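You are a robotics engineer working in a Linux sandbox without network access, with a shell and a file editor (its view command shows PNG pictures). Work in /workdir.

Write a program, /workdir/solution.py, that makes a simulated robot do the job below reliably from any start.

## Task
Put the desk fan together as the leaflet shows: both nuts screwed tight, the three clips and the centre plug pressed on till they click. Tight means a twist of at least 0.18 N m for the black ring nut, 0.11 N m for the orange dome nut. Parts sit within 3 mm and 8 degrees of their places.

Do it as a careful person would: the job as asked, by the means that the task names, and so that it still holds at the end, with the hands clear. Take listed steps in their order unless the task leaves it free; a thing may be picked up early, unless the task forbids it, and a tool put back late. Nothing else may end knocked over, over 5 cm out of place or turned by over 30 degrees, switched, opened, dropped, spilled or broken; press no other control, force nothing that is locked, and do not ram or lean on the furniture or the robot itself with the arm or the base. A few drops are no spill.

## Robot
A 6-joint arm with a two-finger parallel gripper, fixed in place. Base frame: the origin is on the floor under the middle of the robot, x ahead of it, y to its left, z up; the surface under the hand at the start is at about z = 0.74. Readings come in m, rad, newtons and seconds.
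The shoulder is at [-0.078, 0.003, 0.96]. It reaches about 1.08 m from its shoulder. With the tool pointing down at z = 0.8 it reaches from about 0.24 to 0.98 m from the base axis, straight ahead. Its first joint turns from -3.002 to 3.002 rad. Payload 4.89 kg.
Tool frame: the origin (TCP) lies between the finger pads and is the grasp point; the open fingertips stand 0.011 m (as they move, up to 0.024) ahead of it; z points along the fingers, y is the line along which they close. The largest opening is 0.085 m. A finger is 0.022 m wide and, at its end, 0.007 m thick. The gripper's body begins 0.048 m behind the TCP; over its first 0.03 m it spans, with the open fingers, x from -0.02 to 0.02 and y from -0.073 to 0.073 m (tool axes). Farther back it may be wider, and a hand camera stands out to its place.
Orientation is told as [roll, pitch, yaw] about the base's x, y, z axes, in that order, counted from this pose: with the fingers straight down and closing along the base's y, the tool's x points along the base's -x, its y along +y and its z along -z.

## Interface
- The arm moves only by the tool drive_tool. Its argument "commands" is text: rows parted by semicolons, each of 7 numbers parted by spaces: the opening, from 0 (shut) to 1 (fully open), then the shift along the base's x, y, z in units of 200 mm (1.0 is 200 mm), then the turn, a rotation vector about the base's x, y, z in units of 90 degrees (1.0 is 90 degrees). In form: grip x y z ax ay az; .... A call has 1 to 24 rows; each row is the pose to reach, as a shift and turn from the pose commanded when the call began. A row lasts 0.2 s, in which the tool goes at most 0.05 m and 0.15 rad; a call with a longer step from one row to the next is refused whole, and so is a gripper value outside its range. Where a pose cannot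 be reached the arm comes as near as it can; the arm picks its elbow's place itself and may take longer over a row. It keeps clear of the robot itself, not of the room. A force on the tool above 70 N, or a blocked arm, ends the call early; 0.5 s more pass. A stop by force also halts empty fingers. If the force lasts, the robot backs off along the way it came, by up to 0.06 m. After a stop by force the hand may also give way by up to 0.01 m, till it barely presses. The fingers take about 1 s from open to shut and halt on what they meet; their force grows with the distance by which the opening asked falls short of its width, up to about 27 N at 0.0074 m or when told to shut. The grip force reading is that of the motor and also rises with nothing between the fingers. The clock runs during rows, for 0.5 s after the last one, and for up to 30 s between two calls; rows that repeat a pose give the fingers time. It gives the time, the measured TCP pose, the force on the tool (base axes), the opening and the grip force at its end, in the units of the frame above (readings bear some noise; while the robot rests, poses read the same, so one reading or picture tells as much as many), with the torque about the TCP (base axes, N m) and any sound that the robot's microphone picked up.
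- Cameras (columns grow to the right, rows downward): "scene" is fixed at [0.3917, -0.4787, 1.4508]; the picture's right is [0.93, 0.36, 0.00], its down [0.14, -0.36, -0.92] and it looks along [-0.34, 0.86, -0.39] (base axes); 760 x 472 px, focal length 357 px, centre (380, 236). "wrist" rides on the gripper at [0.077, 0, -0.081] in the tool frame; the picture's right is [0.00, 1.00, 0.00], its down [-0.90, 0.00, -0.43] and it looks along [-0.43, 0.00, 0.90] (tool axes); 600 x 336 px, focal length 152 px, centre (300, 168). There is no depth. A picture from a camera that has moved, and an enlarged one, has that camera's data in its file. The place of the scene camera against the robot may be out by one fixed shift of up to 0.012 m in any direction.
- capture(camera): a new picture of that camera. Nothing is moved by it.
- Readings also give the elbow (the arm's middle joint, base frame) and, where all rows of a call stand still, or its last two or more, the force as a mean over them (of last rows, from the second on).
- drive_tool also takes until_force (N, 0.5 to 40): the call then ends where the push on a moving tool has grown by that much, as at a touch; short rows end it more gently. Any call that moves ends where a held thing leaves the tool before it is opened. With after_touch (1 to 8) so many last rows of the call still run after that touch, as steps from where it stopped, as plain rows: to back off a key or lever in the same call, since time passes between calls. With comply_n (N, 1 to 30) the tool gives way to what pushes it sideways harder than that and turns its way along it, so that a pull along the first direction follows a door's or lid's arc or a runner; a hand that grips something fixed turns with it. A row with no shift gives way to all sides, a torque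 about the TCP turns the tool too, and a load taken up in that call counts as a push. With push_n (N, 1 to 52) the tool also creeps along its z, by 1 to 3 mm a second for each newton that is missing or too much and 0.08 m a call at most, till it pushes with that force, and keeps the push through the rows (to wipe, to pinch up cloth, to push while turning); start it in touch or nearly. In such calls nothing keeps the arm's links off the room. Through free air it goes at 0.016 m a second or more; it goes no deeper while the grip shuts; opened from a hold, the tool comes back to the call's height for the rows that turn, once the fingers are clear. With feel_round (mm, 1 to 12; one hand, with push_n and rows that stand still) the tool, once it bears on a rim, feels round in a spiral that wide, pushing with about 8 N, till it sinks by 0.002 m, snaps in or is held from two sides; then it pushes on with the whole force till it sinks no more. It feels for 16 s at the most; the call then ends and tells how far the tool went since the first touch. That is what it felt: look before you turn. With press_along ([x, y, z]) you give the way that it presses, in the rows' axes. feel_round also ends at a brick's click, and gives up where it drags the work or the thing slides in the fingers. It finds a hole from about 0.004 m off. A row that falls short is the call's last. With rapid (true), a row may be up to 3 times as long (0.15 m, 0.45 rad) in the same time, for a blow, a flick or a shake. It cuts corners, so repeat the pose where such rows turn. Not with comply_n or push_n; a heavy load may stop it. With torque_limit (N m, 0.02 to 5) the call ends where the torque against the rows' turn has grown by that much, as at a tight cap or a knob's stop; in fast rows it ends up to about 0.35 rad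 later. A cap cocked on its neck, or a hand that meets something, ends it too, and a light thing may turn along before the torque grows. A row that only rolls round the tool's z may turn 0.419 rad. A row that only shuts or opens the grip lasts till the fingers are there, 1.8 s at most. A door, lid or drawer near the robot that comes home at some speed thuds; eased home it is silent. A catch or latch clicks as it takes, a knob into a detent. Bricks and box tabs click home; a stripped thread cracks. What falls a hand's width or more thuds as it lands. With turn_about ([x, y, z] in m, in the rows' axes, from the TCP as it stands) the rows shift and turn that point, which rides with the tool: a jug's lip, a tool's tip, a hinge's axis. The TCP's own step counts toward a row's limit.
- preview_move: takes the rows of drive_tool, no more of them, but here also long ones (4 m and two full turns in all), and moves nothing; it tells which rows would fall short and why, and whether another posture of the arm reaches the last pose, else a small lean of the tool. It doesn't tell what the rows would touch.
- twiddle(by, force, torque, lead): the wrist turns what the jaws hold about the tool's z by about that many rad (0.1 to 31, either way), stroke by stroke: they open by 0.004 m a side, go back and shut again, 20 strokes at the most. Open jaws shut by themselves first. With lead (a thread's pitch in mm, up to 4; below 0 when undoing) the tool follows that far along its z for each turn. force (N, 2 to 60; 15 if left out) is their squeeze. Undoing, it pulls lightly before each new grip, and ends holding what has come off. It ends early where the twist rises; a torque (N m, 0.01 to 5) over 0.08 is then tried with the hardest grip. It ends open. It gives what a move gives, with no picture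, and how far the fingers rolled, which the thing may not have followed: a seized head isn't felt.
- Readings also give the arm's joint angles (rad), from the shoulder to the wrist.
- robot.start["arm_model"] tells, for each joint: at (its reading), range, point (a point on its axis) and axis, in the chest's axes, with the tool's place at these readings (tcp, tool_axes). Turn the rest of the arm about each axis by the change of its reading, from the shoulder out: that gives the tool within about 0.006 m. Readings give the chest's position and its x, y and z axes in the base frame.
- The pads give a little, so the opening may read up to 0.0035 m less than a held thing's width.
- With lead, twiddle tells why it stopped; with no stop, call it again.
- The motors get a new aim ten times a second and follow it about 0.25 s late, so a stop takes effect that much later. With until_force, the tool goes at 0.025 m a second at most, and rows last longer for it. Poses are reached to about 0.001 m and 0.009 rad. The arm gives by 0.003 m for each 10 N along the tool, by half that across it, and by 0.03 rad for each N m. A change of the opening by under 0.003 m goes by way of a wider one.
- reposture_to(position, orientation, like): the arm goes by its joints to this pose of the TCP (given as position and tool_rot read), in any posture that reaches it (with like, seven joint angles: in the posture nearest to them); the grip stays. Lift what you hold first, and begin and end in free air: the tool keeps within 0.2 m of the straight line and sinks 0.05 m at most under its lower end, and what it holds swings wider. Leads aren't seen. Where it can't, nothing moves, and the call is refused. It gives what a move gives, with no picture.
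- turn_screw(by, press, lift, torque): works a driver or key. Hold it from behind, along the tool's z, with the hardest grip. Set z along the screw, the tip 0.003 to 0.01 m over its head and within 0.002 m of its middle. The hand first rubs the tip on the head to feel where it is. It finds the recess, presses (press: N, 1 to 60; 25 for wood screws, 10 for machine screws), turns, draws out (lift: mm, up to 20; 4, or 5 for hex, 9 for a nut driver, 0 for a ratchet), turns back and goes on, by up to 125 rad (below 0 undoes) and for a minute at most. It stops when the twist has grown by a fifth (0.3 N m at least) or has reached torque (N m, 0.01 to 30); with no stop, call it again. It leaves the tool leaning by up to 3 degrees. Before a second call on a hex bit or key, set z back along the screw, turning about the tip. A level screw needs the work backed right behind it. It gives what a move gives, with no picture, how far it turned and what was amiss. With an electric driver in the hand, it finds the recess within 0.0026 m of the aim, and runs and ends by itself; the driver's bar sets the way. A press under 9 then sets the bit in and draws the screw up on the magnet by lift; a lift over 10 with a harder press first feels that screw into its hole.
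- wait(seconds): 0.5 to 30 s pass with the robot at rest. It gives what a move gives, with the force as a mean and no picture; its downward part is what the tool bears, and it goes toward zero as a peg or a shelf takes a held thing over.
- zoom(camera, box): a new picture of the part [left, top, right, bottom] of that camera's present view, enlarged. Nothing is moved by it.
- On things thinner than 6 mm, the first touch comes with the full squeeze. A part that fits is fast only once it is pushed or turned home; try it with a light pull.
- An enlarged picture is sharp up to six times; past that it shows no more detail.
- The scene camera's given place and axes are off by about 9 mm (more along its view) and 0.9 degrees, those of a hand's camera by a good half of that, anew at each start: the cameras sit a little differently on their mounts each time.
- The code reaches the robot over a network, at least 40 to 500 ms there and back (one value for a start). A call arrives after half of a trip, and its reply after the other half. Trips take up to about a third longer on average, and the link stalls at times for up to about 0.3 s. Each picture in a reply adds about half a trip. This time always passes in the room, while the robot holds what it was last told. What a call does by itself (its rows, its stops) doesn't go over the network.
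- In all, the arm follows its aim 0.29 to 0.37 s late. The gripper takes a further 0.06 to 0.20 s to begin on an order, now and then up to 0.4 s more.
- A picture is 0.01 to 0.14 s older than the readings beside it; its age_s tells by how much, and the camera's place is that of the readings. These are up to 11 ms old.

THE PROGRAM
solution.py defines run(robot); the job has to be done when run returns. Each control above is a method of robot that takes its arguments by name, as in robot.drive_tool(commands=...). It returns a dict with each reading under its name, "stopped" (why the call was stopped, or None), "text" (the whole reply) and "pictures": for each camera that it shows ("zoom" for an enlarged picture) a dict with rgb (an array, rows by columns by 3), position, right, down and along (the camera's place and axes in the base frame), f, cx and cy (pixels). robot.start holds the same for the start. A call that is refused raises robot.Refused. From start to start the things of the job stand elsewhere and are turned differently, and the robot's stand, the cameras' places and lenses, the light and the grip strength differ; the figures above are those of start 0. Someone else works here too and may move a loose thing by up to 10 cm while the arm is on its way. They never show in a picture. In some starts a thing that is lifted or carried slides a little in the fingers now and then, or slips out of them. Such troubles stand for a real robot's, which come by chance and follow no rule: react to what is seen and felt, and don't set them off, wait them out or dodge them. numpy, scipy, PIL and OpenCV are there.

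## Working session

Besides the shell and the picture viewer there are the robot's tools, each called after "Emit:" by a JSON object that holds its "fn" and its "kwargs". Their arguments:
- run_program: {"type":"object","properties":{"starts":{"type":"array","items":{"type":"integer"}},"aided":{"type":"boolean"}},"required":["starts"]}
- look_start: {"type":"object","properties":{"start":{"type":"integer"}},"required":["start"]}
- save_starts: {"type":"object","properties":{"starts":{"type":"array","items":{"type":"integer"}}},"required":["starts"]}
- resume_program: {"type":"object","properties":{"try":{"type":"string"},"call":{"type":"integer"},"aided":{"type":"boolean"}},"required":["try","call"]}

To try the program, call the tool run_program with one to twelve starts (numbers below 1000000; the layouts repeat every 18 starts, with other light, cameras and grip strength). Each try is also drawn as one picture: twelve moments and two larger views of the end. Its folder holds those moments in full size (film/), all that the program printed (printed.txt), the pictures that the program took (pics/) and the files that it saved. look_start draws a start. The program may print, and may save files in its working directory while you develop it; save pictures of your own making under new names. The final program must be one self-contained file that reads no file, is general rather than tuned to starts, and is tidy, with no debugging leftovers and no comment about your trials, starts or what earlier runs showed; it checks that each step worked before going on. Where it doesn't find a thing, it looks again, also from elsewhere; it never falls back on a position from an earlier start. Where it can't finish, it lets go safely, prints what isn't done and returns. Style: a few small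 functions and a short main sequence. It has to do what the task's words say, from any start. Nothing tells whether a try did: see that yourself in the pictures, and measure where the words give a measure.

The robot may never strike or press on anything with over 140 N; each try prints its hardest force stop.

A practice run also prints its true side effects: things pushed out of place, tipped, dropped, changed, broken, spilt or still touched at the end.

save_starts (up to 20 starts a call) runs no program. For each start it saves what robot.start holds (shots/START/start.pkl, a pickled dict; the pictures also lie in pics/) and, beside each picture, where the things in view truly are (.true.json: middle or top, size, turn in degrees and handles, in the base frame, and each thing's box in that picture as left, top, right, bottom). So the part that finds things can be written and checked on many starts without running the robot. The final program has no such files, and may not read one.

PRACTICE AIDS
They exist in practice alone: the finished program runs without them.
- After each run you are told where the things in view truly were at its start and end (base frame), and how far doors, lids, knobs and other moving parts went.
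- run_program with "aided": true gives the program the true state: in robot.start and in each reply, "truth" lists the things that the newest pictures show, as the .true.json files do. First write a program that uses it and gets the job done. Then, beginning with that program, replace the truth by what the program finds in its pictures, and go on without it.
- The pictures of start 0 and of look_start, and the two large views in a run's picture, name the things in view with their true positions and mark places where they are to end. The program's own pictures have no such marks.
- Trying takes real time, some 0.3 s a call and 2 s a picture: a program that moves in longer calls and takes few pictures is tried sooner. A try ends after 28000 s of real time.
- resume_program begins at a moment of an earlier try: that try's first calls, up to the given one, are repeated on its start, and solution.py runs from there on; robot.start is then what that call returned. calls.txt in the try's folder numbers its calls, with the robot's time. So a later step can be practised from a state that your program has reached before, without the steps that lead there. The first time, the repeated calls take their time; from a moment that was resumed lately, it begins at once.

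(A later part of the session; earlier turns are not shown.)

```bash
cd /workdir; cat dev/p1_vision.py
```

```text
"""Puts the desk fan together: back guard, ring nut, rotor, dome nut, front guard, three clips, centre plug.

Every part is found by fitting its known shape to the edges in pictures of the wrist camera: where it lies,
in the fingers, and again on the fan, to check the step. Lengths are in metres, shapes in millimetres.
"""
from collections import namedtuple
from itertools import product

import cv2
import numpy as np
from scipy.optimize import least_squares
from scipy.spatial.transform import Rotation

MM = 1e-3
X, Y, Z = np.eye(3)
SIDES = np.array([X, Y, -X, -Y])
rad = np.radians

# ---------------------------------------------------------------- geometry


def rot(vector):
    return cv2.Rodrigues(np.asarray(vector, float))[0]


def rotvec(matrix):
    return Rotation.from_matrix(matrix).as_rotvec()


def unit(v):
    return v / np.maximum(np.linalg.norm(v, axis=-1, keepdims=True), 1e-12)


def wrap(angle, period=2 * np.pi):
    return (angle + period / 2) % period - period / 2


def heading(angle):
    return np.stack([np.cos(angle), np.sin(angle), 0 * angle], -1)


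def bearing(v):
    return np.arctan2(v[1], v[0])


def between(a, b):
    return np.arccos(np.clip(a @ b, -1, 1))


def swing(a, b):
    """The shortest rotation that takes direction a to direction b."""
    normal = np.cross(a, b)
    return rot(between(a, b) * unit(normal if np.linalg.norm(normal) > 1e-9 else np.cross(a, X + 0.3 * Y)))


class Pose(namedtuple("Pose", "p R")):
    """A position and a rotation. A part has its origin in the middle of its underside and its axis along z."""

    def __matmul__(self, other):
        return Pose(self.p + self.R @ other.p, self.R @ other.R)

    def inverse(self):
        return Pose(-self.p @ self.R, self.R.T)

    def at(self, points):
        return self.p + points @ self.R.T

    def local(self, points):
        return (points - self.p) @ self.R

    def shifted(self, shift):
        return Pose(self.p + shift, self.R)

    def turned(self, turn, pivot):
        return Pose(pivot + turn @ (self.p - pivot), turn @ self.R)

    @property
    def axis(self):
        return self.R[:, 2]

    @property
    def yaw(self):
        return bearing((swing(self.axis, Z) @ self.R)[:, 0])


def upright(position, yaw=0.0):
    return Pose(np.asarray(position, float), rot(yaw * Z))


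# ---------------------------------------------------------------- the shapes of the parts


def outline(corners, step, closed=True, facing=Z):
    """Points, tangents and outward directions along a polygon that has the material on its left."""
    corners = np.asarray(corners, float)
    points, tangents = [], []
    for a, b in zip(corners if closed else corners[:-1], np.roll(corners, -1, 0)):
        count = max(1, round(np.linalg.norm(b - a) / step))
        points += [a + (b - a) * (i + 0.5) / count for i in range(count)]
        tangents += [unit(b - a)] * count
    return np.stack([np.array(points) * MM, tangents, np.cross(tangents, facing)])


def circle(radius, z, count, x=0.0, span=(0, 360)):
    """Like outline, for a circle; a falling span makes it the edge of a hole."""
    e = heading(rad(span[0] + (span[1] - span[0]) * (np.arange(count) + 0.5) / count))
    sense = np.sign(span[1] - span[0])
    return np.stack([(radius * e + [x, 0, z]) * MM, sense * np.cross(Z, e), sense * e])


def repeated(curves, times):
    return [curve @ rot(2 * np.pi * k / times * Z).T for curve in curves for k in range(times)]


class Shape:
    """Turned solids, each a profile of (radius, height, is a sharp corner), further outlines, and creases in its ends.

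    The edges that tell a part from its lookalikes, or from itself overturned, are drawn with many points.
    """

    def __init__(self, colour, radius, height, solids=(), curves=(), creases=(), symmetry=0, step=2.0):
        self.colour, self.symmetry, self.step = colour, symmetry, step * MM
        self.radius, self.height, self.middle = radius * MM, height * MM, height * MM / 2 * Z
        self.solids = [np.array(solid, float) * [MM, MM, 1] for solid in solids]
        self.curves, self.creases = curves, creases
        self.section = np.zeros((4 * 90, 4 * 110), np.uint8)
        for solid in solids:
            cv2.fillPoly(self.section, [np.round(4 * np.array(solid)[:, :2]).astype(np.int32) + [0, 4]], 1)
        self.section = cv2.erode(self.section, np.ones((3, 3), np.uint8))

    def holds(self, points):
        column = np.minimum(np.hypot(points[..., 0], points[..., 1]) * 4000 + 0.5, self.section.shape[1] - 1)
        row = np.clip(points[..., 2] * 4000 + 4.5, 0, self.section.shape[0] - 1)
        return self.section[row.astype(int), column.astype(int)] > 0

    def turned_edges(self, solid, eye):
        """The corners and side lines of one solid that show from the eye; yields (curve, is silhouette)."""
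        side = np.roll(solid[:, :2], -1, 0) - solid[:, :2]
        normal = unit(side[:, ::-1] * [1, -1])
        for i, (r, z, sharp) in enumerate(solid):
            if r == 0:
                continue
            e = heading(np.linspace(0, 2 * np.pi, max(16, int(2 * np.pi * r / self.step)), endpoint=False))
            before, after = (n[0] * (e @ eye - r) + n[1] * (eye[2] - z) > 0 for n in normal[[i - 1, i]])
            out = normal[i - 1] + normal[i]
            corner = np.stack([r * e + z * Z, e[:, [1, 0, 2]] * [-1, 1, 0], out[0] * e + out[1] * Z])
            if side[i - 1] @ normal[i] < 0 or side[i] @ normal[i - 1] < 0:
                yield corner[:, before != after], True
            if sharp:
                yield corner[:, before & after], False
            count = int(np.linalg.norm(side[i]) / self.step + 0.4)
            cosine = (r - normal[i, 1] * (eye[2] - z) / max(normal[i, 0], 1e-6)) / (np.hypot(*eye[:2]) + 1e-9)
            if normal[i, 0] > 0.2 and count and abs(cosine) < 1:
                for e in heading(bearing(eye) + np.arccos(cosine) * np.array([1, -1])):
                    along = side[i, 0] * e + side[i, 1] * Z
                    points = r * e + z * Z + np.outer((np.arange(count) + 0.5) / count, along)
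                    yield np.stack(np.broadcast_arrays(points, unit(along), normal[i, 0] * e + normal[i, 1] * Z)), True

    def edges(self, eye):
        """Points, tangents, outward directions and silhouette flags of all that the part does not hide itself."""
        found = [edge for solid in self.solids for edge in self.turned_edges(solid, eye)]
        found += [(curve, True) for curve in self.curves]
        found += [(c, False) for c in self.creases if (c[0, 0, 2] > self.middle[2]) == (eye[2] > c[0, 0, 2])]
        curve = np.concatenate([c for c, _ in found], 1)
        silhouette = np.concatenate([np.full(c.shape[1], flag) for c, flag in found])
        march = np.arange(1.0, min(2200 * self.radius, 80), 1.5)[:, None, None] * MM
        seen = ~self.holds(curve[0] + march * unit(eye - curve[0])).any(0)
        return (*curve[:, seen], silhouette[seen])


SLOT = [(31, 3.1, 3), (37, 3.1, 3), (38.5, 1.6, 3), (38.5, -1.6, 3), (37, -3.1, 3), (31, -3.1, 3), (29.5, -1.6, 3),
        (29.5, 1.6, 3)]
BLADE = [(19, -11.5, 4), (28, -16.3, 4.2), (41.3, -21.3, 3.5), (54.4, -23.1, 4.5), (65.1, -6.8, 7.1), (69.5, 6.1, 10.3),
         (63.4, 21.7, 13), (49.2, 30.9, 18.6), (41.9, 20.2, 17), (31.4, 11.6, 17.2), (21.7, 7.2, 17.1)]
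FLUTES = 14
TAB = [(87, -8.1, 40), (104.5, -8.1, 40), (104.5, 8.1, 40), (87, 8.1, 40)]
SHAPES = {
    "motor": Shape("teal", 41, 0, symmetry=1, step=3, solids=[[(0, -30, 0), (41, -30, 0), (41, 0, 0), (0, 0, 0)]], curves=[
        outline([(50, -13, -13), (95, -13, -13)], 3, False), outline([(95, 13, -13), (50, 13, -13)], 3, False)]),
    "boss": Shape("white", 14, 24, step=1.2, solids=[
        [(0, 0, 0), (13.9, 0, 0), (13.9, 12.2, 0), (12.8, 14.4, 0), (0, 14.4, 0)]]),
    "board": Shape("orange", 440, 0, curves=[
        outline([(-125, -440, -62), (195, -440, -62), (195, 440, -62), (-125, 440, -62)], 20)]),
    "back guard": Shape("white", 85.5, 40, symmetry=3, step=7, solids=[
        [(14.65, 0, 0), (42, 0, 0), (42, 3, 1), (14.65, 3, 1)],
        [(82.3, 28, 0), (85.4, 28, 0), (85.4, 40, 1), (82.3, 40, 1)]],
        curves=[circle(14.65, 3, 16, span=(360, 0))] + repeated([outline(SLOT, 2), outline(TAB, 3, False)], 3)),
    "front guard": Shape("white", 85.5, 44, symmetry=3, step=7, solids=[
        [(82.4, 0, 0), (85.5, 0, 0), (85.5, 10, 0), (82.4, 10, 0)],
        [(0, 33, 0), (21.4, 33, 0), (21.4, 43.1, 0), (0, 43.1, 0)]],
        curves=[circle(21.4, 43.1, 120), circle(5.2, 42.5, 40, span=(360, 0))]
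        + repeated([circle(8, 4, 12, 96.5, (-130, 130)), circle(3.6, 4, 8, 96.5, (360, 0))], 3)),
    "rotor": Shape("blue", 69, 26, symmetry=5, curves=repeated([outline(BLADE, 6, False, unit(Z - 0.5 * Y))], 5),
                   creases=[circle(r, z, count) for z in (0.3, 25.7) for r, count in ((18.9, 60), (4.25, 24))]),
    "ring nut": Shape("black", 23, 14, step=3, solids=[
        [(14.45, 0, 1), (22.9, 0.4, 0), (22.7, 12.6, 0), (21.2, 13.8, 0), (14.4, 13.8, 1)]]),
    "dome nut": Shape("orange", 14, 17, step=2, solids=[
        [(0, 12, 0), (4.3, 12, 0), (4.3, 0.8, 1), (5.1, 0, 0), (13.85, 0, 1), (13.7, 11.7, 0), (11.4, 13.8, 0), (6, 16.2, 0),
         (0, 17, 0)]], creases=[circle(4.3, 0.7, 60)]),
    "clip": Shape("teal", 7.2, 16, step=1.2, solids=[
        [(0, 10, 0), (2.9, 10, 0), (2.9, 1.2, 1), (4.2, 0, 0), (7.1, 0, 1), (7.1, 11.4, 1), (7.1, 12.1, 0),
         (6.1, 14.5, 1), (0, 16, 0)]], creases=[circle(2.9, 1.1, 30)]),
    "plug": Shape("teal", 19.5, 22, step=2.5, solids=[
        [(0, 0, 0), (3.6, 0, 0), (4.8, 2, 0), (4.9, 9.9, 0), (19.4, 9.9, 1), (19.4, 17.8, 1), (12, 21, 0), (0, 22, 0)]],
        creases=[circle(3.5, 0, 60)]),
}

# ---------------------------------------------------------------- pictures

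DOWN = np.diag([-1.0, 1.0, -1.0])
CAMERA = Pose(np.array([0.077, 0, -0.0814]), np.array([[0, 1, 0], [-0.9027, 0, -0.4303], [-0.4303, 0, 0.9027]]).T)


def fingertip(width):
    """How far the fingertips stand ahead of the TCP."""
    return np.interp(width, [0.02, 0.043, 0.065, 0.085], [0.0238, 0.0221, 0.018, 0.011])


class View:
    """A picture and its camera. mount corrects how the camera sits; width is the opening of the fingers."""

    def __init__(self, picture, mount, width):
        self.given = Pose(np.array(picture["position"]), np.array([picture[k] for k in ("right", "down", "along")]).T)
        self.tool, self.width = self.given @ CAMERA.inverse(), width
        self.f, self.centre = picture["f"], np.array([picture["cx"], picture["cy"]]) - 0.5
        self.rgb, self.maps = picture["rgb"].astype(np.float32), {}
        self.remount(mount)

    def remount(self, mount):
        self.camera = self.given @ Pose(mount[:3], rot(mount[3:]))

    def project(self, points):
        q = self.camera.local(points)
        return self.centre + self.f * q[..., :2] / np.maximum(q[..., 2:], 1e-3)

    def shows(self, points, margin=3):
        """Whether points are in the picture and not behind the fingers."""
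        u = self.project(points)
        seen = ((u > margin) & (u < np.array(self.rgb.shape[1::-1]) - margin)).all(-1)
        q, eye, tip = self.tool.local(points), self.tool.local(self.camera.p), fingertip(self.width)
        for x in (0.012, 0.0, -0.012):
            share = (x - eye[0]) / np.minimum(q[..., 0] - eye[0], -1e-6)
            gap = np.abs(eye[1] + share * (q[..., 1] - eye[1])) - self.width / 2
            back = tip - eye[2] - share * (q[..., 2] - eye[2])
            finger = (back > -MM) & (gap > 0.3 * MM) & (gap < 0.016) | (back > 0.026) & (gap > 0) | (back > 0.065)
            seen &= ~(finger & (share < 1))
        return seen

    def map(self, colour, blur):
        """How much each pixel has the colour, in units of a clear difference; for None, the picture itself."""
        key = colour, round(2 * np.log2(blur))
        if key not in self.maps:
            r, g, b = np.moveaxis(np.log(cv2.GaussianBlur(self.rgb, (0, 0), 0.6) + 12), 2, 0)
            image = {
                None: lambda: 14 * np.sqrt(self.rgb + 12),
                "teal": lambda: np.clip(np.minimum(g, b) - r - 2 * np.maximum(b - g - 0.1, 0), 0, 0.35) / 0.15,
                "blue": lambda: np.clip(np.minimum(b - g, 0.6 * (b - r)), 0.03, 0.25) / 0.1,
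                "orange": lambda: np.clip(np.minimum(r - g, 0.7 * (r - b)), 0.15, 0.8) / 0.12,
                "white": lambda: np.minimum(np.minimum(r, g), b) / 0.25,
                "black": lambda: -np.maximum(np.maximum(r, g), b) / 0.35}[colour]()
            self.maps[key] = cv2.GaussianBlur(image.astype(np.float32), (0, 0), 2 ** (key[1] / 2))
        return self.maps[key]

    def sample(self, image, pixels):
        pixels = pixels.astype(np.float32)
        return cv2.remap(image, pixels[..., 0], pixels[..., 1], cv2.INTER_LINEAR, borderMode=cv2.BORDER_REPLICATE)


Edges = namedtuple("Edges", "view points normals pixels strength grain contrast")


def find_edges(view, shape, pose, reach):
    """Looks for each edge of a shape within reach of where the pose puts it. No reach means a close look."""
    points, tangents, outward, silhouette = shape.edges(pose.local(view.camera.p))
    keep = view.shows(pose.at(points)) & (silhouette | (not reach))
    points, tangents, outward, silhouette = points[keep], tangents[keep], outward[keep], silhouette[keep]
    if len(points) < 8:
        return None
    u = view.project(pose.at(points))
    normals = unit((view.project(pose.at(points + 1e-4 * tangents)) - u)[:, ::-1] * [1, -1])
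    normals *= np.sign(((view.project(pose.at(points + 1e-4 * outward)) - u) * normals).sum(1))[:, None]
    scale = view.f / view.camera.local(pose.p)[2]
    grain = max(1.0, 0.25 * MM * scale)
    step = max(0.5 * grain, reach * scale / 7)
    offsets = step * np.arange(-10, 11)
    line = u[:, None] + offsets[:, None] * normals[:, None]
    level = view.sample(view.map(shape.colour, max(0.6, 0.6 * step)), line)
    if reach:
        response = np.maximum(level[:, 2:-4] - level[:, 4:-2], 0) * 1.5
    else:
        colours = view.sample(view.map(None, 0.7 * grain), line)
        response = np.linalg.norm(colours[:, 2:-4] - colours[:, 4:-2], axis=2) / 5
        response *= np.where(silhouette[:, None], np.clip(level[:, :-6] - level[:, 6:] + 0.3, 0.05, 1), 1)
    rows, offsets = np.arange(len(u)), offsets[3:-3]
    best = np.argmax((np.sqrt(response) * np.exp(-0.25 * (offsets / offsets[-1]) ** 2))[:, 1:-1], 1) + 1
    a, b, c = (response[rows, best + k] for k in (-1, 0, 1))
    offset = offsets[best] + step * np.clip(0.5 * (a - c) / np.minimum(a - 2 * b + c, -1e-6), -1, 1)
    strength = np.clip(1.5 * b - 0.4, 0, 1) * (b >= a) * (b >= c)
    contrast = np.clip(2 * (level[:, :5].mean(1) - level[:, -5:].mean(1)), 0, 1)[silhouette].sum() / (silhouette.sum() + 1)
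    return Edges(view, points, normals, u + offset[:, None] * normals, strength, grain, contrast)


def misses(edges, pose):
    return ((edges.view.project(pose.at(edges.points)) - edges.pixels) * edges.normals).sum(1)


def agreement(view, shape, pose):
    """For each visible edge point of a shape, how well the picture shows it there, in the shape's colour."""
    edges = find_edges(view, shape, pose, 0)
    if edges is None:
        return np.zeros(1)
    return min(1, edges.contrast / 0.3) * edges.strength / (1 + (misses(edges, pose) / 1.5 / edges.grain) ** 4)


def refine(views, shape, guess, spread, reaches):
    """Pulls a guessed pose onto the edges. spread is a 6 x 6 covariance: how far it may shift and turn."""
    pose, stiffness = guess, np.linalg.inv(spread)
    for reach in reaches:
        found = [e for e in (find_edges(view, shape, pose, reach) for view in views) if e]
        for narrowing in (1.0, 0.6, 0.4):
            middle = pose.at(shape.middle)
            hessian = stiffness.copy()
            gradient = stiffness @ np.r_[middle - guess.at(shape.middle), cv2.Rodrigues(pose.R @ guess.R.T)[0][:, 0]]
            for edges in found:
                view, points, miss = edges.view, pose.at(edges.points), misses(edges, pose)
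                q = view.camera.local(points)
                pull = np.c_[edges.normals, -(edges.normals * q[:, :2]).sum(1) / q[:, 2]] @ view.camera.R.T
                jacobian = np.c_[pull, np.cross(points - middle, pull)] * view.f / q[:, 2:]
                scale = narrowing * max(2 * edges.grain, 0.6 * reach * view.f / q[:, 2].mean())
                weight = edges.strength / (scale ** 2 + miss ** 2)
                hessian += jacobian.T @ (weight[:, None] * jacobian)
                gradient += jacobian.T @ (weight * miss)
            change = -np.linalg.solve(hessian, gradient)
            pose = pose.turned(rot(change[3:]), middle).shifted(change[:3])
    return pose


Fit = namedtuple("Fit", "score pose")


def score(view, shape, pose):
    """The share of a shape's edges that a picture shows, allowing for a slight error of the camera."""
    return agreement(view, shape, refine([view], shape, pose, spread_of(0.2, 0.1), (0,))).mean()


def fit(views, shape, guesses, spread, reach):
    """The guess that explains the most edges after refining. Its score is that of the picture that agrees least."""
    poses = [refine(views, shape, guess, spread, (reach, reach / 2, reach / 4, 0, 0)) for guess in guesses]
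    best = max(poses, key=lambda pose: sum((agreement(view, shape, pose) - 0.3).sum() for view in views))
    best = refine(views, shape, best, spread, (0, 0))
    return Fit(min(score(view, shape, best) for view in views), best)


def spread_of(shifts, turns, axes=np.eye(3)):
    """A covariance from deviations along (mm) and about (degrees) three axes."""
    frame = np.kron(np.eye(2), axes)
    return frame @ np.diag(np.r_[np.ones(3) * shifts * MM, rad(np.ones(3) * turns)] ** 2) @ frame.T
```

```bash
cd /workdir; cat dev/p2_arm.py
```

```text
# ---------------------------------------------------------------- the arm

SHOULDER = np.array([0.06, 0.0, 0.96])


def azimuth(point):
    """The angle of the first joint that puts the wrist over a point."""
    away = (point - SHOULDER)[:2]
    return bearing(away) - np.arcsin(0.134 / max(0.2, np.linalg.norm(away)))


def posture(tool):
    """How far the arm is stretched, how its last joint stands, and where the housings at the forearm's end are."""
    wrist = tool.at(-0.242 * Z)
    across = heading(azimuth(wrist) + np.pi / 2)
    out = unit(np.cross(tool.axis, across))
    housing = wrist - 0.1 * out
    stretch = np.linalg.norm(np.cross(housing - SHOULDER, across))
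    return stretch, np.arctan2(tool.R[:, 1] @ out, -tool.R[:, 0] @ out), [housing, housing - 0.13 * across]


def reachable(tool):
    stretch, roll, _ = posture(tool)
    return 0.2 < stretch < 0.8 and abs(roll) < 2.9


def drawn_in(tool):
    """The pose, moved toward the robot till it is within reach."""
    while posture(tool)[0] > 0.805:
        tool = tool.shifted(0.005 * unit(SHOULDER - tool.at(-0.242 * Z)))
    return tool


def hand(position, yaw, lean=np.zeros(3)):
    """A tool pose with the fingers down, then tipped by the rotation vector lean. The camera is opposite the yaw."""
    return Pose(np.asarray(position, float), rot(lean) @ rot(yaw * Z) @ DOWN)


def coordinates(tool):
    """Position, lean and yaw of a tool pose, such that blending them keeps the last joint in its range."""
    lean, near = swing(Z, -tool.axis), azimuth(tool.at(-0.242 * Z)) - posture(tool)[1]
    return np.r_[tool.p, rotvec(lean)[:2], near + wrap(bearing((lean.T @ tool.R @ DOWN)[:, 0]) - near)]


def path(stations, step=0.045, turn=0.14):
    """Tool poses from the first station through the others, at most step metres and turn radians apart."""
    stations, poses = [coordinates(station) for station in stations], []
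    for here, there in zip(stations, stations[1:]):
        shift, lean, yaw = map(np.linalg.norm, np.split(there - here, [3, 5]))
        count = int(max(shift / step, (lean + yaw) / turn)) + 1
        poses += [hand(c[:3], c[5], np.r_[c[3:5], 0]) for c in np.linspace(here, there, count + 1)[1:]]
    return poses


def gripper_balls(width):
    """Centres in the tool frame, and radii, of balls that outline the fingers, gripper, camera and wrist."""
    tip, balls = fingertip(width), []
    for back, half, outward in ((0, 11, (0, 7)), (9, 11, (9,)), (19, 11, (14,)), (33, 13, (19,)), (46, 19, (30,))):
        balls += [(x * MM, side * (width / 2 + y * MM), tip - back * MM, 0)
                  for x in np.linspace(-half, half, 4) for y in outward for side in (1, -1)]
    balls += [(x, y, z, 0.012) for x in (-0.009, 0.009) for y in (-0.058, -0.03, 0.03, 0.058) for z in (-0.056, -0.075)]
    balls += [(0, 0, -z, radius) for z, radius in ((0.095, 0.04), (0.13, 0.042), (0.18, 0.045), (0.242, 0.06))]
    balls += [(0.08, y, -0.088, 0.024) for y in (-0.012, 0.012)]
    return np.array(balls)


class Arm:
    """Motion and pictures. Moves count from the measured pose, which takes out the arm's small errors."""

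    def __init__(self, robot):
        self.robot, self.opening, self.mount = robot, 1.0, np.zeros(6)
        self.held, self.grip, self.span = None, None, 0.0  # the held part, its pose in the tool frame, its width
        self.clicks = 0
        self.note(robot.start)

    def note(self, reply):
        self.pose = Pose(np.array(reply["position"]), Rotation.from_euler("xyz", reply["tool_rot"]).as_matrix() @ DOWN)
        self.width, self.stopped, self.text = reply["gripper_width"], reply["stopped"], reply["text"]
        heard = "".join(line for line in self.text.splitlines() if line.startswith("heard"))
        self.clicks += heard.count("snap") - heard.count("pop")

    def rows(self, poses, **options):
        for first in range(0, len(poses), 24):
            origin = poses[first - 1] if first else self.pose
            rows = [np.r_[self.opening, (pose.p - origin.p) / 0.2, rotvec(pose.R @ origin.R.T) / (np.pi / 2)]
                    for pose in poses[first:first + 24]]
            commands = "; ".join(" ".join(f"{x:.6f}" for x in row) for row in rows)
            self.note(self.robot.drive_tool(commands=commands, **options))
            if self.stopped:
                break

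    def move(self, *goals, step=0.045, turn=0.14):
        self.rows(path([self.pose, *goals, goals[-1]], step, turn))

    def probe(self, goal, force, step=2 * MM):
        """Goes slowly toward the goal; tells whether a push of that force stopped it."""
        self.rows(path([self.pose, goal], step), until_force=force)
        return bool(self.stopped)

    def settle(self, goal, points, tolerance):
        """Corrects the pose till these points of the tool frame are where the goal puts them."""
        for _ in range(4):
            errors = goal.at(points) - self.pose.at(points)
            if np.linalg.norm(errors * [1, 1, 0.3], axis=1).max() < tolerance:
                break
            turned = self.pose.turned(rot(0.7 * rotvec(goal.R @ self.pose.R.T)), self.pose.at(points).mean(0))
            self.rows(path([self.pose, turned.shifted(0.7 * errors.mean(0))]))

    def roll(self, angle, advance=0.0, **options):
        """Turns the tool about its own axis."""
        shares = np.linspace(0, 1, int(abs(angle) / 0.4) + 2)[1:]
        self.rows([self.pose @ upright(share * advance * Z, share * angle) for share in shares], **options)

    def set_opening(self, width):
        self.opening = np.interp(width, [0, 0.0165, 0.0431, 0.0852], [0, 0.2, 0.5, 1])

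    def fingers(self, width):
        self.set_opening(width)
        self.rows([self.pose])

    def look(self, point=None, size=None):
        """A picture of the wrist camera: all it sees, or enlarged on a thing of this size at this point."""
        if point is None:
            picture = self.robot.capture(camera="wrist")["pictures"]["wrist"]
        else:
            q = (self.pose @ CAMERA).local(point)
            half = np.clip(76 * size / q[2], 28, 167) * np.array([600 / 336, 1])
            middle = np.clip([300, 168] + 152 * q[:2] / q[2], half, [600, 336] - half)
            box = [float(x) for x in np.r_[middle - half, middle + half]]
            picture = self.robot.zoom(camera="wrist", box=box)["pictures"]["zoom"]
        return View(picture, self.mount, self.width)
```

```bash
cd /workdir; cat dev/p3_bench.py
```

```text
# ---------------------------------------------------------------- what is known of the bench


class Failure(Exception):
    """The job cannot go on."""


# guide: the thing that a part is lined up on. width, waist: where the fingers take it. Its heights over the motor's
# face: entry, where it needs aim; rest, where a light push brings it at least; seat, where it is home.
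# tiers: the rings that it fills (inner and outer radius, bottom, top).
Part = namedtuple("Part", "guide width waist entry rest seat tiers")
PARTS = {name: Part(guide, *(np.multiply(size, MM) for size in sizes)) for name, (guide, *sizes) in {
    "back guard": ("motor", 3, 31, 14.5, 1.5, 0, [(0, 55, 0, 6), (55, 75, 3, 18), (75, 86, 15, 40)]),
    "ring nut": ("back guard", 43.5, 9, 14.5, 11.3, 3, [(0, 23, 0, 14)]),
    "rotor": ("ring nut", 37, 23.5, 59, 27, 24.2, [(0, 19, 0, 26), (0, 69, 0, 18)]),
    "dome nut": ("rotor", 28, 7.5, 59, 56.8, 50, [(0, 14, 0, 17)]),
    "front guard": ("back guard", 43, 39.5, 55, 42, 40, [(0, 21.5, 0, 44), (0, 72, 0, 34), (0, 86, 0, 20)]),
    "clip": ("front guard", 14.3, 8.5, 55, 50, 44.6, [(0, 7.5, 0, 16)]),
    "plug": ("front guard", 39, 15, 83.5, 80, 74.3, [(0, 19.5, 0, 22)])}.items()}
THREADS = {"ring nut": (1.5 * MM, 0.26), "dome nut": (1.25 * MM, 0.17)}  # pitch, and the twist to tighten it with
CLICKING = ("clip", "plug")
RIM = PARTS["back guard"].width
TABLE_TOP = 0.74
TABLE, BOARD = -0.074, -0.062  # from the motor's face
STUDS = 0.0965 * heading(rad([0, 120, 240]))

# An obstacle below a pose: a rectangle of half sides hx and hy, grown by outer and hollowed by inner.
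Block = namedtuple("Block", "pose hx hy outer inner depth", defaults=(0, 0, 0, -np.inf, 1))


def box(frame, x, y, top):
    return Block(frame @ upright([np.mean(x), np.mean(y), top]), np.ptp(x) / 2, np.ptp(y) / 2)


def blocks_of(name, pose):
    blocks = [Block(pose @ upright(top * Z), outer=outer, inner=inner or -np.inf, depth=top - bottom)
              for inner, outer, bottom, top in PARTS[name].tiers]
    if name == "back guard":
        blocks += [Block(pose @ upright(stud + 0.055 * Z), outer=0.01, depth=0.02) for stud in STUDS]
    return blocks


def gap(blocks, points):
    """How far each point is from the nearest block; negative inside."""
    nearest = np.full(points.shape[:-1], np.inf)
    for block in blocks:
        x, y, z = np.moveaxis(block.pose.local(points), -1, 0)
        x, y = np.abs(x) - block.hx, np.abs(y) - block.hy
        aside = np.sqrt(np.maximum(x, 0) ** 2 + np.maximum(y, 0) ** 2) + np.minimum(np.maximum(x, y), 0)
        aside, over = np.maximum(aside - block.outer, block.inner - aside), np.maximum(z, -z - block.depth)
        nearest = np.minimum(nearest, np.maximum(np.maximum(aside, over), 0.7 * (aside + over)))
    return nearest


def outline_balls(name, pose):
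    """Points round the edges of a part, in the form of gripper_balls."""
    around = heading(rad(np.arange(0, 360, 20)))
    points = [radius * around + z * Z for _, radius, *heights in PARTS[name].tiers for z in heights]
    return np.pad(pose.at(np.concatenate(points)), ((0, 0), (0, 1)))


def room(blocks, tools, balls):
    """The least distance between the blocks and the balls that the tool carries, over several poses."""
    return (gap(blocks, np.array([tool.at(balls[:, :3]) for tool in tools])) - balls[:, 3]).min()


def arm_room(blocks, tools):
    """The same for the housings at the end of the forearm."""
    return gap(blocks, np.array([posture(tool)[2] for tool in tools])).min() - 0.065


def crowding(distance, wish):
    """A cost that rises from 0 at the wished distance to 1 at contact, and steeply beyond."""
    lack = np.maximum(1 - distance / wish, 0)
    return lack ** 2 + 4 * np.maximum(lack - 1, 0)


def cheapest(options, penalty):
    """Of (cost, option) pairs, the option whose cost and penalty add up to the least."""
    least, best = np.inf, None
    for cost, option in sorted(options, key=lambda pair: pair[0]):
        if cost >= least:
            break
        total = cost + penalty(option)
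        if total < least:
            least, best = total, option
    if best is None:
        raise Failure("a place is out of the arm's reach")
    return best


def hidden(blocks, eye, points):
    """Whether blocks stand between points and an eye above them."""
    rise = (eye - points) / (eye - points)[..., 2:]
    return np.any([gap(blocks, points + height * rise) < 0.004 for height in np.arange(0, 0.14, 0.015)], 0)


CELL = 2.5 * MM
Spot = namedtuple("Spot", "strength p")
# Seen from above: the ring that a thing fills with its colour, and one that it leaves free (radii in millimetres).
RINGS = {"motor": (18, 38, 50, 66), "back guard": (22, 38, 52, 76), "ring nut": (14, 22, 29, 37),
         "rotor": (0, 58, 76, 90), "dome nut": (0, 11, 21, 29), "front guard": (26, 74, 98, 118),
         "clip": (0, 5, 14, 20), "plug": (0, 16, 28, 36)}
# What a thing may be mistaken for, and within what distance of that it is not looked for.
LOOKALIKES = {"clip": {"plug": 0.026}, "dome nut": {"back guard": 0.02},
              "front guard": {"back guard": 0.1, "rotor": 0.09}}


def grid_about(point, reach):
    x, y = np.mgrid[-reach:reach:CELL, -reach:reach:CELL]
    return point + np.stack([x, y, 0 * x], -1)


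def ring_sum(image, inner, outer):
    cells = int(outer * MM / CELL)
    distance = np.hypot(*np.mgrid[-cells:cells + 1, -cells:cells + 1]) * CELL / MM
    kernel = ((distance >= inner) & (distance <= outer)).astype(np.float32)
    return cv2.filter2D(image.astype(np.float32), -1, kernel / kernel.sum(), borderType=cv2.BORDER_CONSTANT) + 1e-4


def shrunk(image, cells):
    return cv2.erode(image.astype(np.float32), np.ones((2 * cells + 1,) * 2, np.uint8))


def find_spots(view, name, grid, seen):
    """The places on a grid of points where the picture looks like the thing, and the cells where it surely is not."""
    level = view.sample(view.map(SHAPES[name].colour, 0.6), view.project(grid))
    if name == "back guard":
        level = shrunk(level, 2)
    if name == "front guard":
        level = 5 * np.abs(level - cv2.GaussianBlur(level, (0, 0), 1.6))
    (inside, filled), (outside, free, square) = ([ring_sum(seen * level ** power, *radii) for power in range(count)]
                                                 for radii, count in ((RINGS[name][:2], 2), (RINGS[name][2:], 3)))
    told = (inside > (0.65 if RINGS[name][1] > 50 else 0.9)) & (outside > 0.4)
    patchy = np.sqrt(np.abs(square / outside - (free / outside) ** 2))
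    heat, inner, spots = told * (filled / inside - free / outside - 0.5 * patchy), shrunk(told, 1), []
    absent = told & (heat < (0.1 if name == "front guard" else 0.25))
    while len(spots) < 6 and heat.max() > 0.25:
        row, column = np.unravel_index(heat.argmax(), heat.shape)
        spots += [Spot(heat[row, column], grid[row, column])] * int(inner[row, column])
        cv2.circle(heat, (int(column), int(row)), int(2.2 * SHAPES[name].radius / CELL), 0, -1)
    return spots, absent


# A ring on the hub of each large part, round its hole, and the heights of the hub's two faces (millimetres).
HUBS = {"back guard": (23, 0, 3), "rotor": (11, 0, 26), "front guard": (11, 33, 43)}


def find_hubs(views, name, centre):
    """The two points in space near the centre where most pictures show the hole in a large part's hub."""
    cells = round(HUBS[name][0] * MM / CELL)
    ring = cv2.circle(np.zeros((2 * cells + 1,) * 2, np.uint8), (cells, cells), cells, 1)
    grid = np.concatenate([grid_about(centre + height * Z, 0.2) for height in np.arange(TABLE, 0.12, 0.003)])
    votes = np.zeros(grid.shape[:2], np.float32)
    for view in views:
        light, colour = (view.sample(view.map(key, 0.6), view.project(grid)) for key in ("white", SHAPES[name].colour))
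        votes += np.sqrt(np.clip(cv2.erode(light, ring) - light, 0, 1.5)) * (cv2.erode(colour, ring) > 1) * view.shows(grid)
    votes = cv2.GaussianBlur(votes, (0, 0), 0.7)
    for _ in range(2):
        hub = grid[np.unravel_index(votes.argmax(), votes.shape)]
        votes[np.linalg.norm(grid - hub, axis=-1) < 0.025] = 0
        yield hub


class Bench:
    """The board, the fan as far as it is built, and where loose parts were last seen.

    The frames of board and fan have their origin in the middle of the motor's face and x toward the fan's foot.
    """

    def __init__(self, fan):
        self.board = self.fan = fan
        self.built, self.spots = [], {name: [] for name in PARTS}

    def floor(self):
        return [box(self.board, (-2, 2), (-2, 2), TABLE), box(self.board, (-0.125, 0.195), (-0.44, 0.44), BOARD)]

    def body(self):
        discs = [Block(self.board @ upright(top * Z), outer=radius)
                 for radius, top in ((0.054, -0.05), (0.045, 0), (0.014, 0.015), (0.005, 0.059))]
        return discs + [box(self.board, (0.04, 0.115), (-0.04, 0.04), -0.008),
                        box(self.board, (0.115, 0.143), (-0.053, 0.053), 0.043)]

    def backdrop(self):
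        """The leaflet, the cloths beside it and the wall."""
        return [Block(self.board @ Pose(np.array([0.312, 0, 0.059]), rot(rad(-54) * Y)), 0.165, 0.245),
                box(self.board, (0.21, 0.5), (0.22, 0.8), -0.01), box(self.board, (0.21, 0.5), (-0.8, -0.22), -0.01),
                box(self.board, (0.41, 2), (-2, 2), 0.9)]

    def mounted(self):
        return [block for part in self.built for block in blocks_of(*part)]

    def top(self):
        """The height of the fan's highest point over the motor's face."""
        return max([0.059] + [PARTS[name].seat + SHAPES[name].height for name, _ in self.built])

    def fixed(self):
        wooden_block = box(self.board, (-0.016, 0.016), (-0.4, -0.36), BOARD + 0.013)
        return self.body() + self.backdrop() + self.mounted() + [wooden_block]

    def wanted(self, name):
        return (3 if name == "clip" else 1) - [built for built, _ in self.built].count(name)

    def loose(self, but, near):
        """The loose parts as obstacles, without the one of that name which is nearest to a point."""
        blocks = []
        for name in PARTS:
            for point in sorted(self.likely(name), key=lambda point: np.linalg.norm(point - near))[name == but:]:
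                blocks += blocks_of(name, upright(self.ground(point) + 3 * MM * Z))
        return blocks

    def likely(self, name):
        return [spot.p for spot in self.spots[name][:self.wanted(name)] if spot.strength > 0.6]

    def anywhere(self, margin):
        """Rough obstacles for travelling: loose parts may lie anywhere, and within the margin on or against the fan."""
        tops = [block.pose.p[2] for name in filter(self.wanted, PARTS) for block in blocks_of(name, upright(0 * Z))]
        fan = Block(upright(self.board.p + (self.top() + margin) * Z), outer=margin + (0.11 if self.built else 0.05))
        return self.body() + self.backdrop()[:3] + [fan, box(self.board, (-2, 2), (-2, 2), BOARD + max([0.02] + tops))]

    def forget(self, name, point):
        near = SHAPES[name].radius + 0.01
        self.spots[name] = [spot for spot in self.spots[name] if np.linalg.norm((spot.p - point)[:2]) > near]

    def expect(self, name, point):
        self.forget(name, point)
        self.spots[name].insert(0, Spot(9.0, point))

    def places(self, name):
        """The poses in which a part would be home, for each way that it may be turned."""
        home = self.fan @ upright(PARTS[name].seat * Z)
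        if name == "clip":
            home = self.fan @ upright(-STUDS[-self.wanted(name)] + PARTS[name].seat * Z)
        turns = np.arange(60, 360, 120) if "guard" in name else np.arange(0, 360, 10)
        return [home @ upright(0 * Z, turn) for turn in rad(turns)]

    def offset(self, name, pose):
        """How far a part is from its place: aside, above, and turned or tipped (in radians)."""
        home = min(self.places(name), key=lambda place: abs(wrap(place.yaw - pose.yaw)))
        turn = abs(wrap(home.yaw - pose.yaw)) if "guard" in name else 0
        return np.linalg.norm((pose.p - home.p)[:2]), (pose.p - home.p)[2], max(turn, between(pose.axis, Z))

    def from_axis(self, points):
        return np.linalg.norm((points - self.fan.p)[..., :2], axis=-1)

    def ground(self, points):
        """The points, brought down on to the table or the board."""
        low = points * [1, 1, 0] + (self.board.p[2] + TABLE) * Z
        return low + (BOARD - TABLE) * (gap(self.floor()[1:], low) < 0)[..., None] * Z

    def deck(self, points):
        """The points, brought down on to the fan, or else the ground."""
        low = self.ground(points)
        for height in np.arange(0, self.top(), 0.004):
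            level = points * [1, 1, 0] + (self.fan.p[2] + height) * Z
            low = np.where(gap(self.body()[:2] + self.mounted(), level)[..., None] < MM, level, low)
        return low

    def update(self, view):
        """Replaces the spots in the part of the bench that a wide picture shows well."""
        eye = view.camera.p
        ground = self.ground(grid_about(eye, 1.2 * (eye - self.board.p - BOARD * Z)[2]))
        seen = (unit(eye - ground)[..., 2] > 0.64) & view.shows(ground + 0.01 * Z)
        seen &= gap(self.backdrop(), ground) > 0.005
        clear = seen.copy()
        clear[seen] = ~hidden(self.body(), eye, ground[seen] + 0.01 * Z)
        for name in filter(self.wanted, ("plug", *list(PARTS)[:-1])):
            grid = ground + min(SHAPES[name].height / 2, 0.005 if name == "back guard" else 1) * Z
            spots, absent = find_spots(view, name, grid, shrunk(seen if name == "dome nut" else clear, 1))
            empty = grid[shrunk(absent & clear & ~self.shaded(eye, grid), 4) > 0][:, :2]
            kept = [s for s in self.spots[name] if not (np.abs(empty - s.p[:2]).max(1) < CELL).any()]
            self.spots[name] = self.distinct(name, spots, kept)

    def shaded(self, eye, grid):
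        """Whether the mounted guard may cover points."""
        level = grid + (eye - grid) * (self.fan.p[2] + 0.03 - grid[..., 2:]) / (eye - grid)[..., 2:]
        return bool(self.built) & (self.from_axis(level) < 0.11)

    def distinct(self, name, new, old):
        """The spots, strongest first, without those that repeat another or are some other thing of that colour."""
        apart = {name: SHAPES[name].radius + 0.007, **LOOKALIKES.get(name, {})}
        taken = [(pose.p, other) for other, pose in self.built if other in apart]
        taken += [(s.p, other) for other in LOOKALIKES.get(name, {}) for s in self.spots[other][:self.wanted(other)]]
        kept, ranks = [], [(s.strength, s) for s in new] + [(0.6 * min(s.strength, 2), s) for s in old]
        for _, spot in sorted(ranks, key=lambda rank: -rank[0]):
            if all(np.linalg.norm((spot.p - p)[:2]) > apart[other] for p, other in taken):
                kept.append(spot)
                taken.append((spot.p, name))
        return sorted(kept, key=lambda spot: -spot.strength)
```

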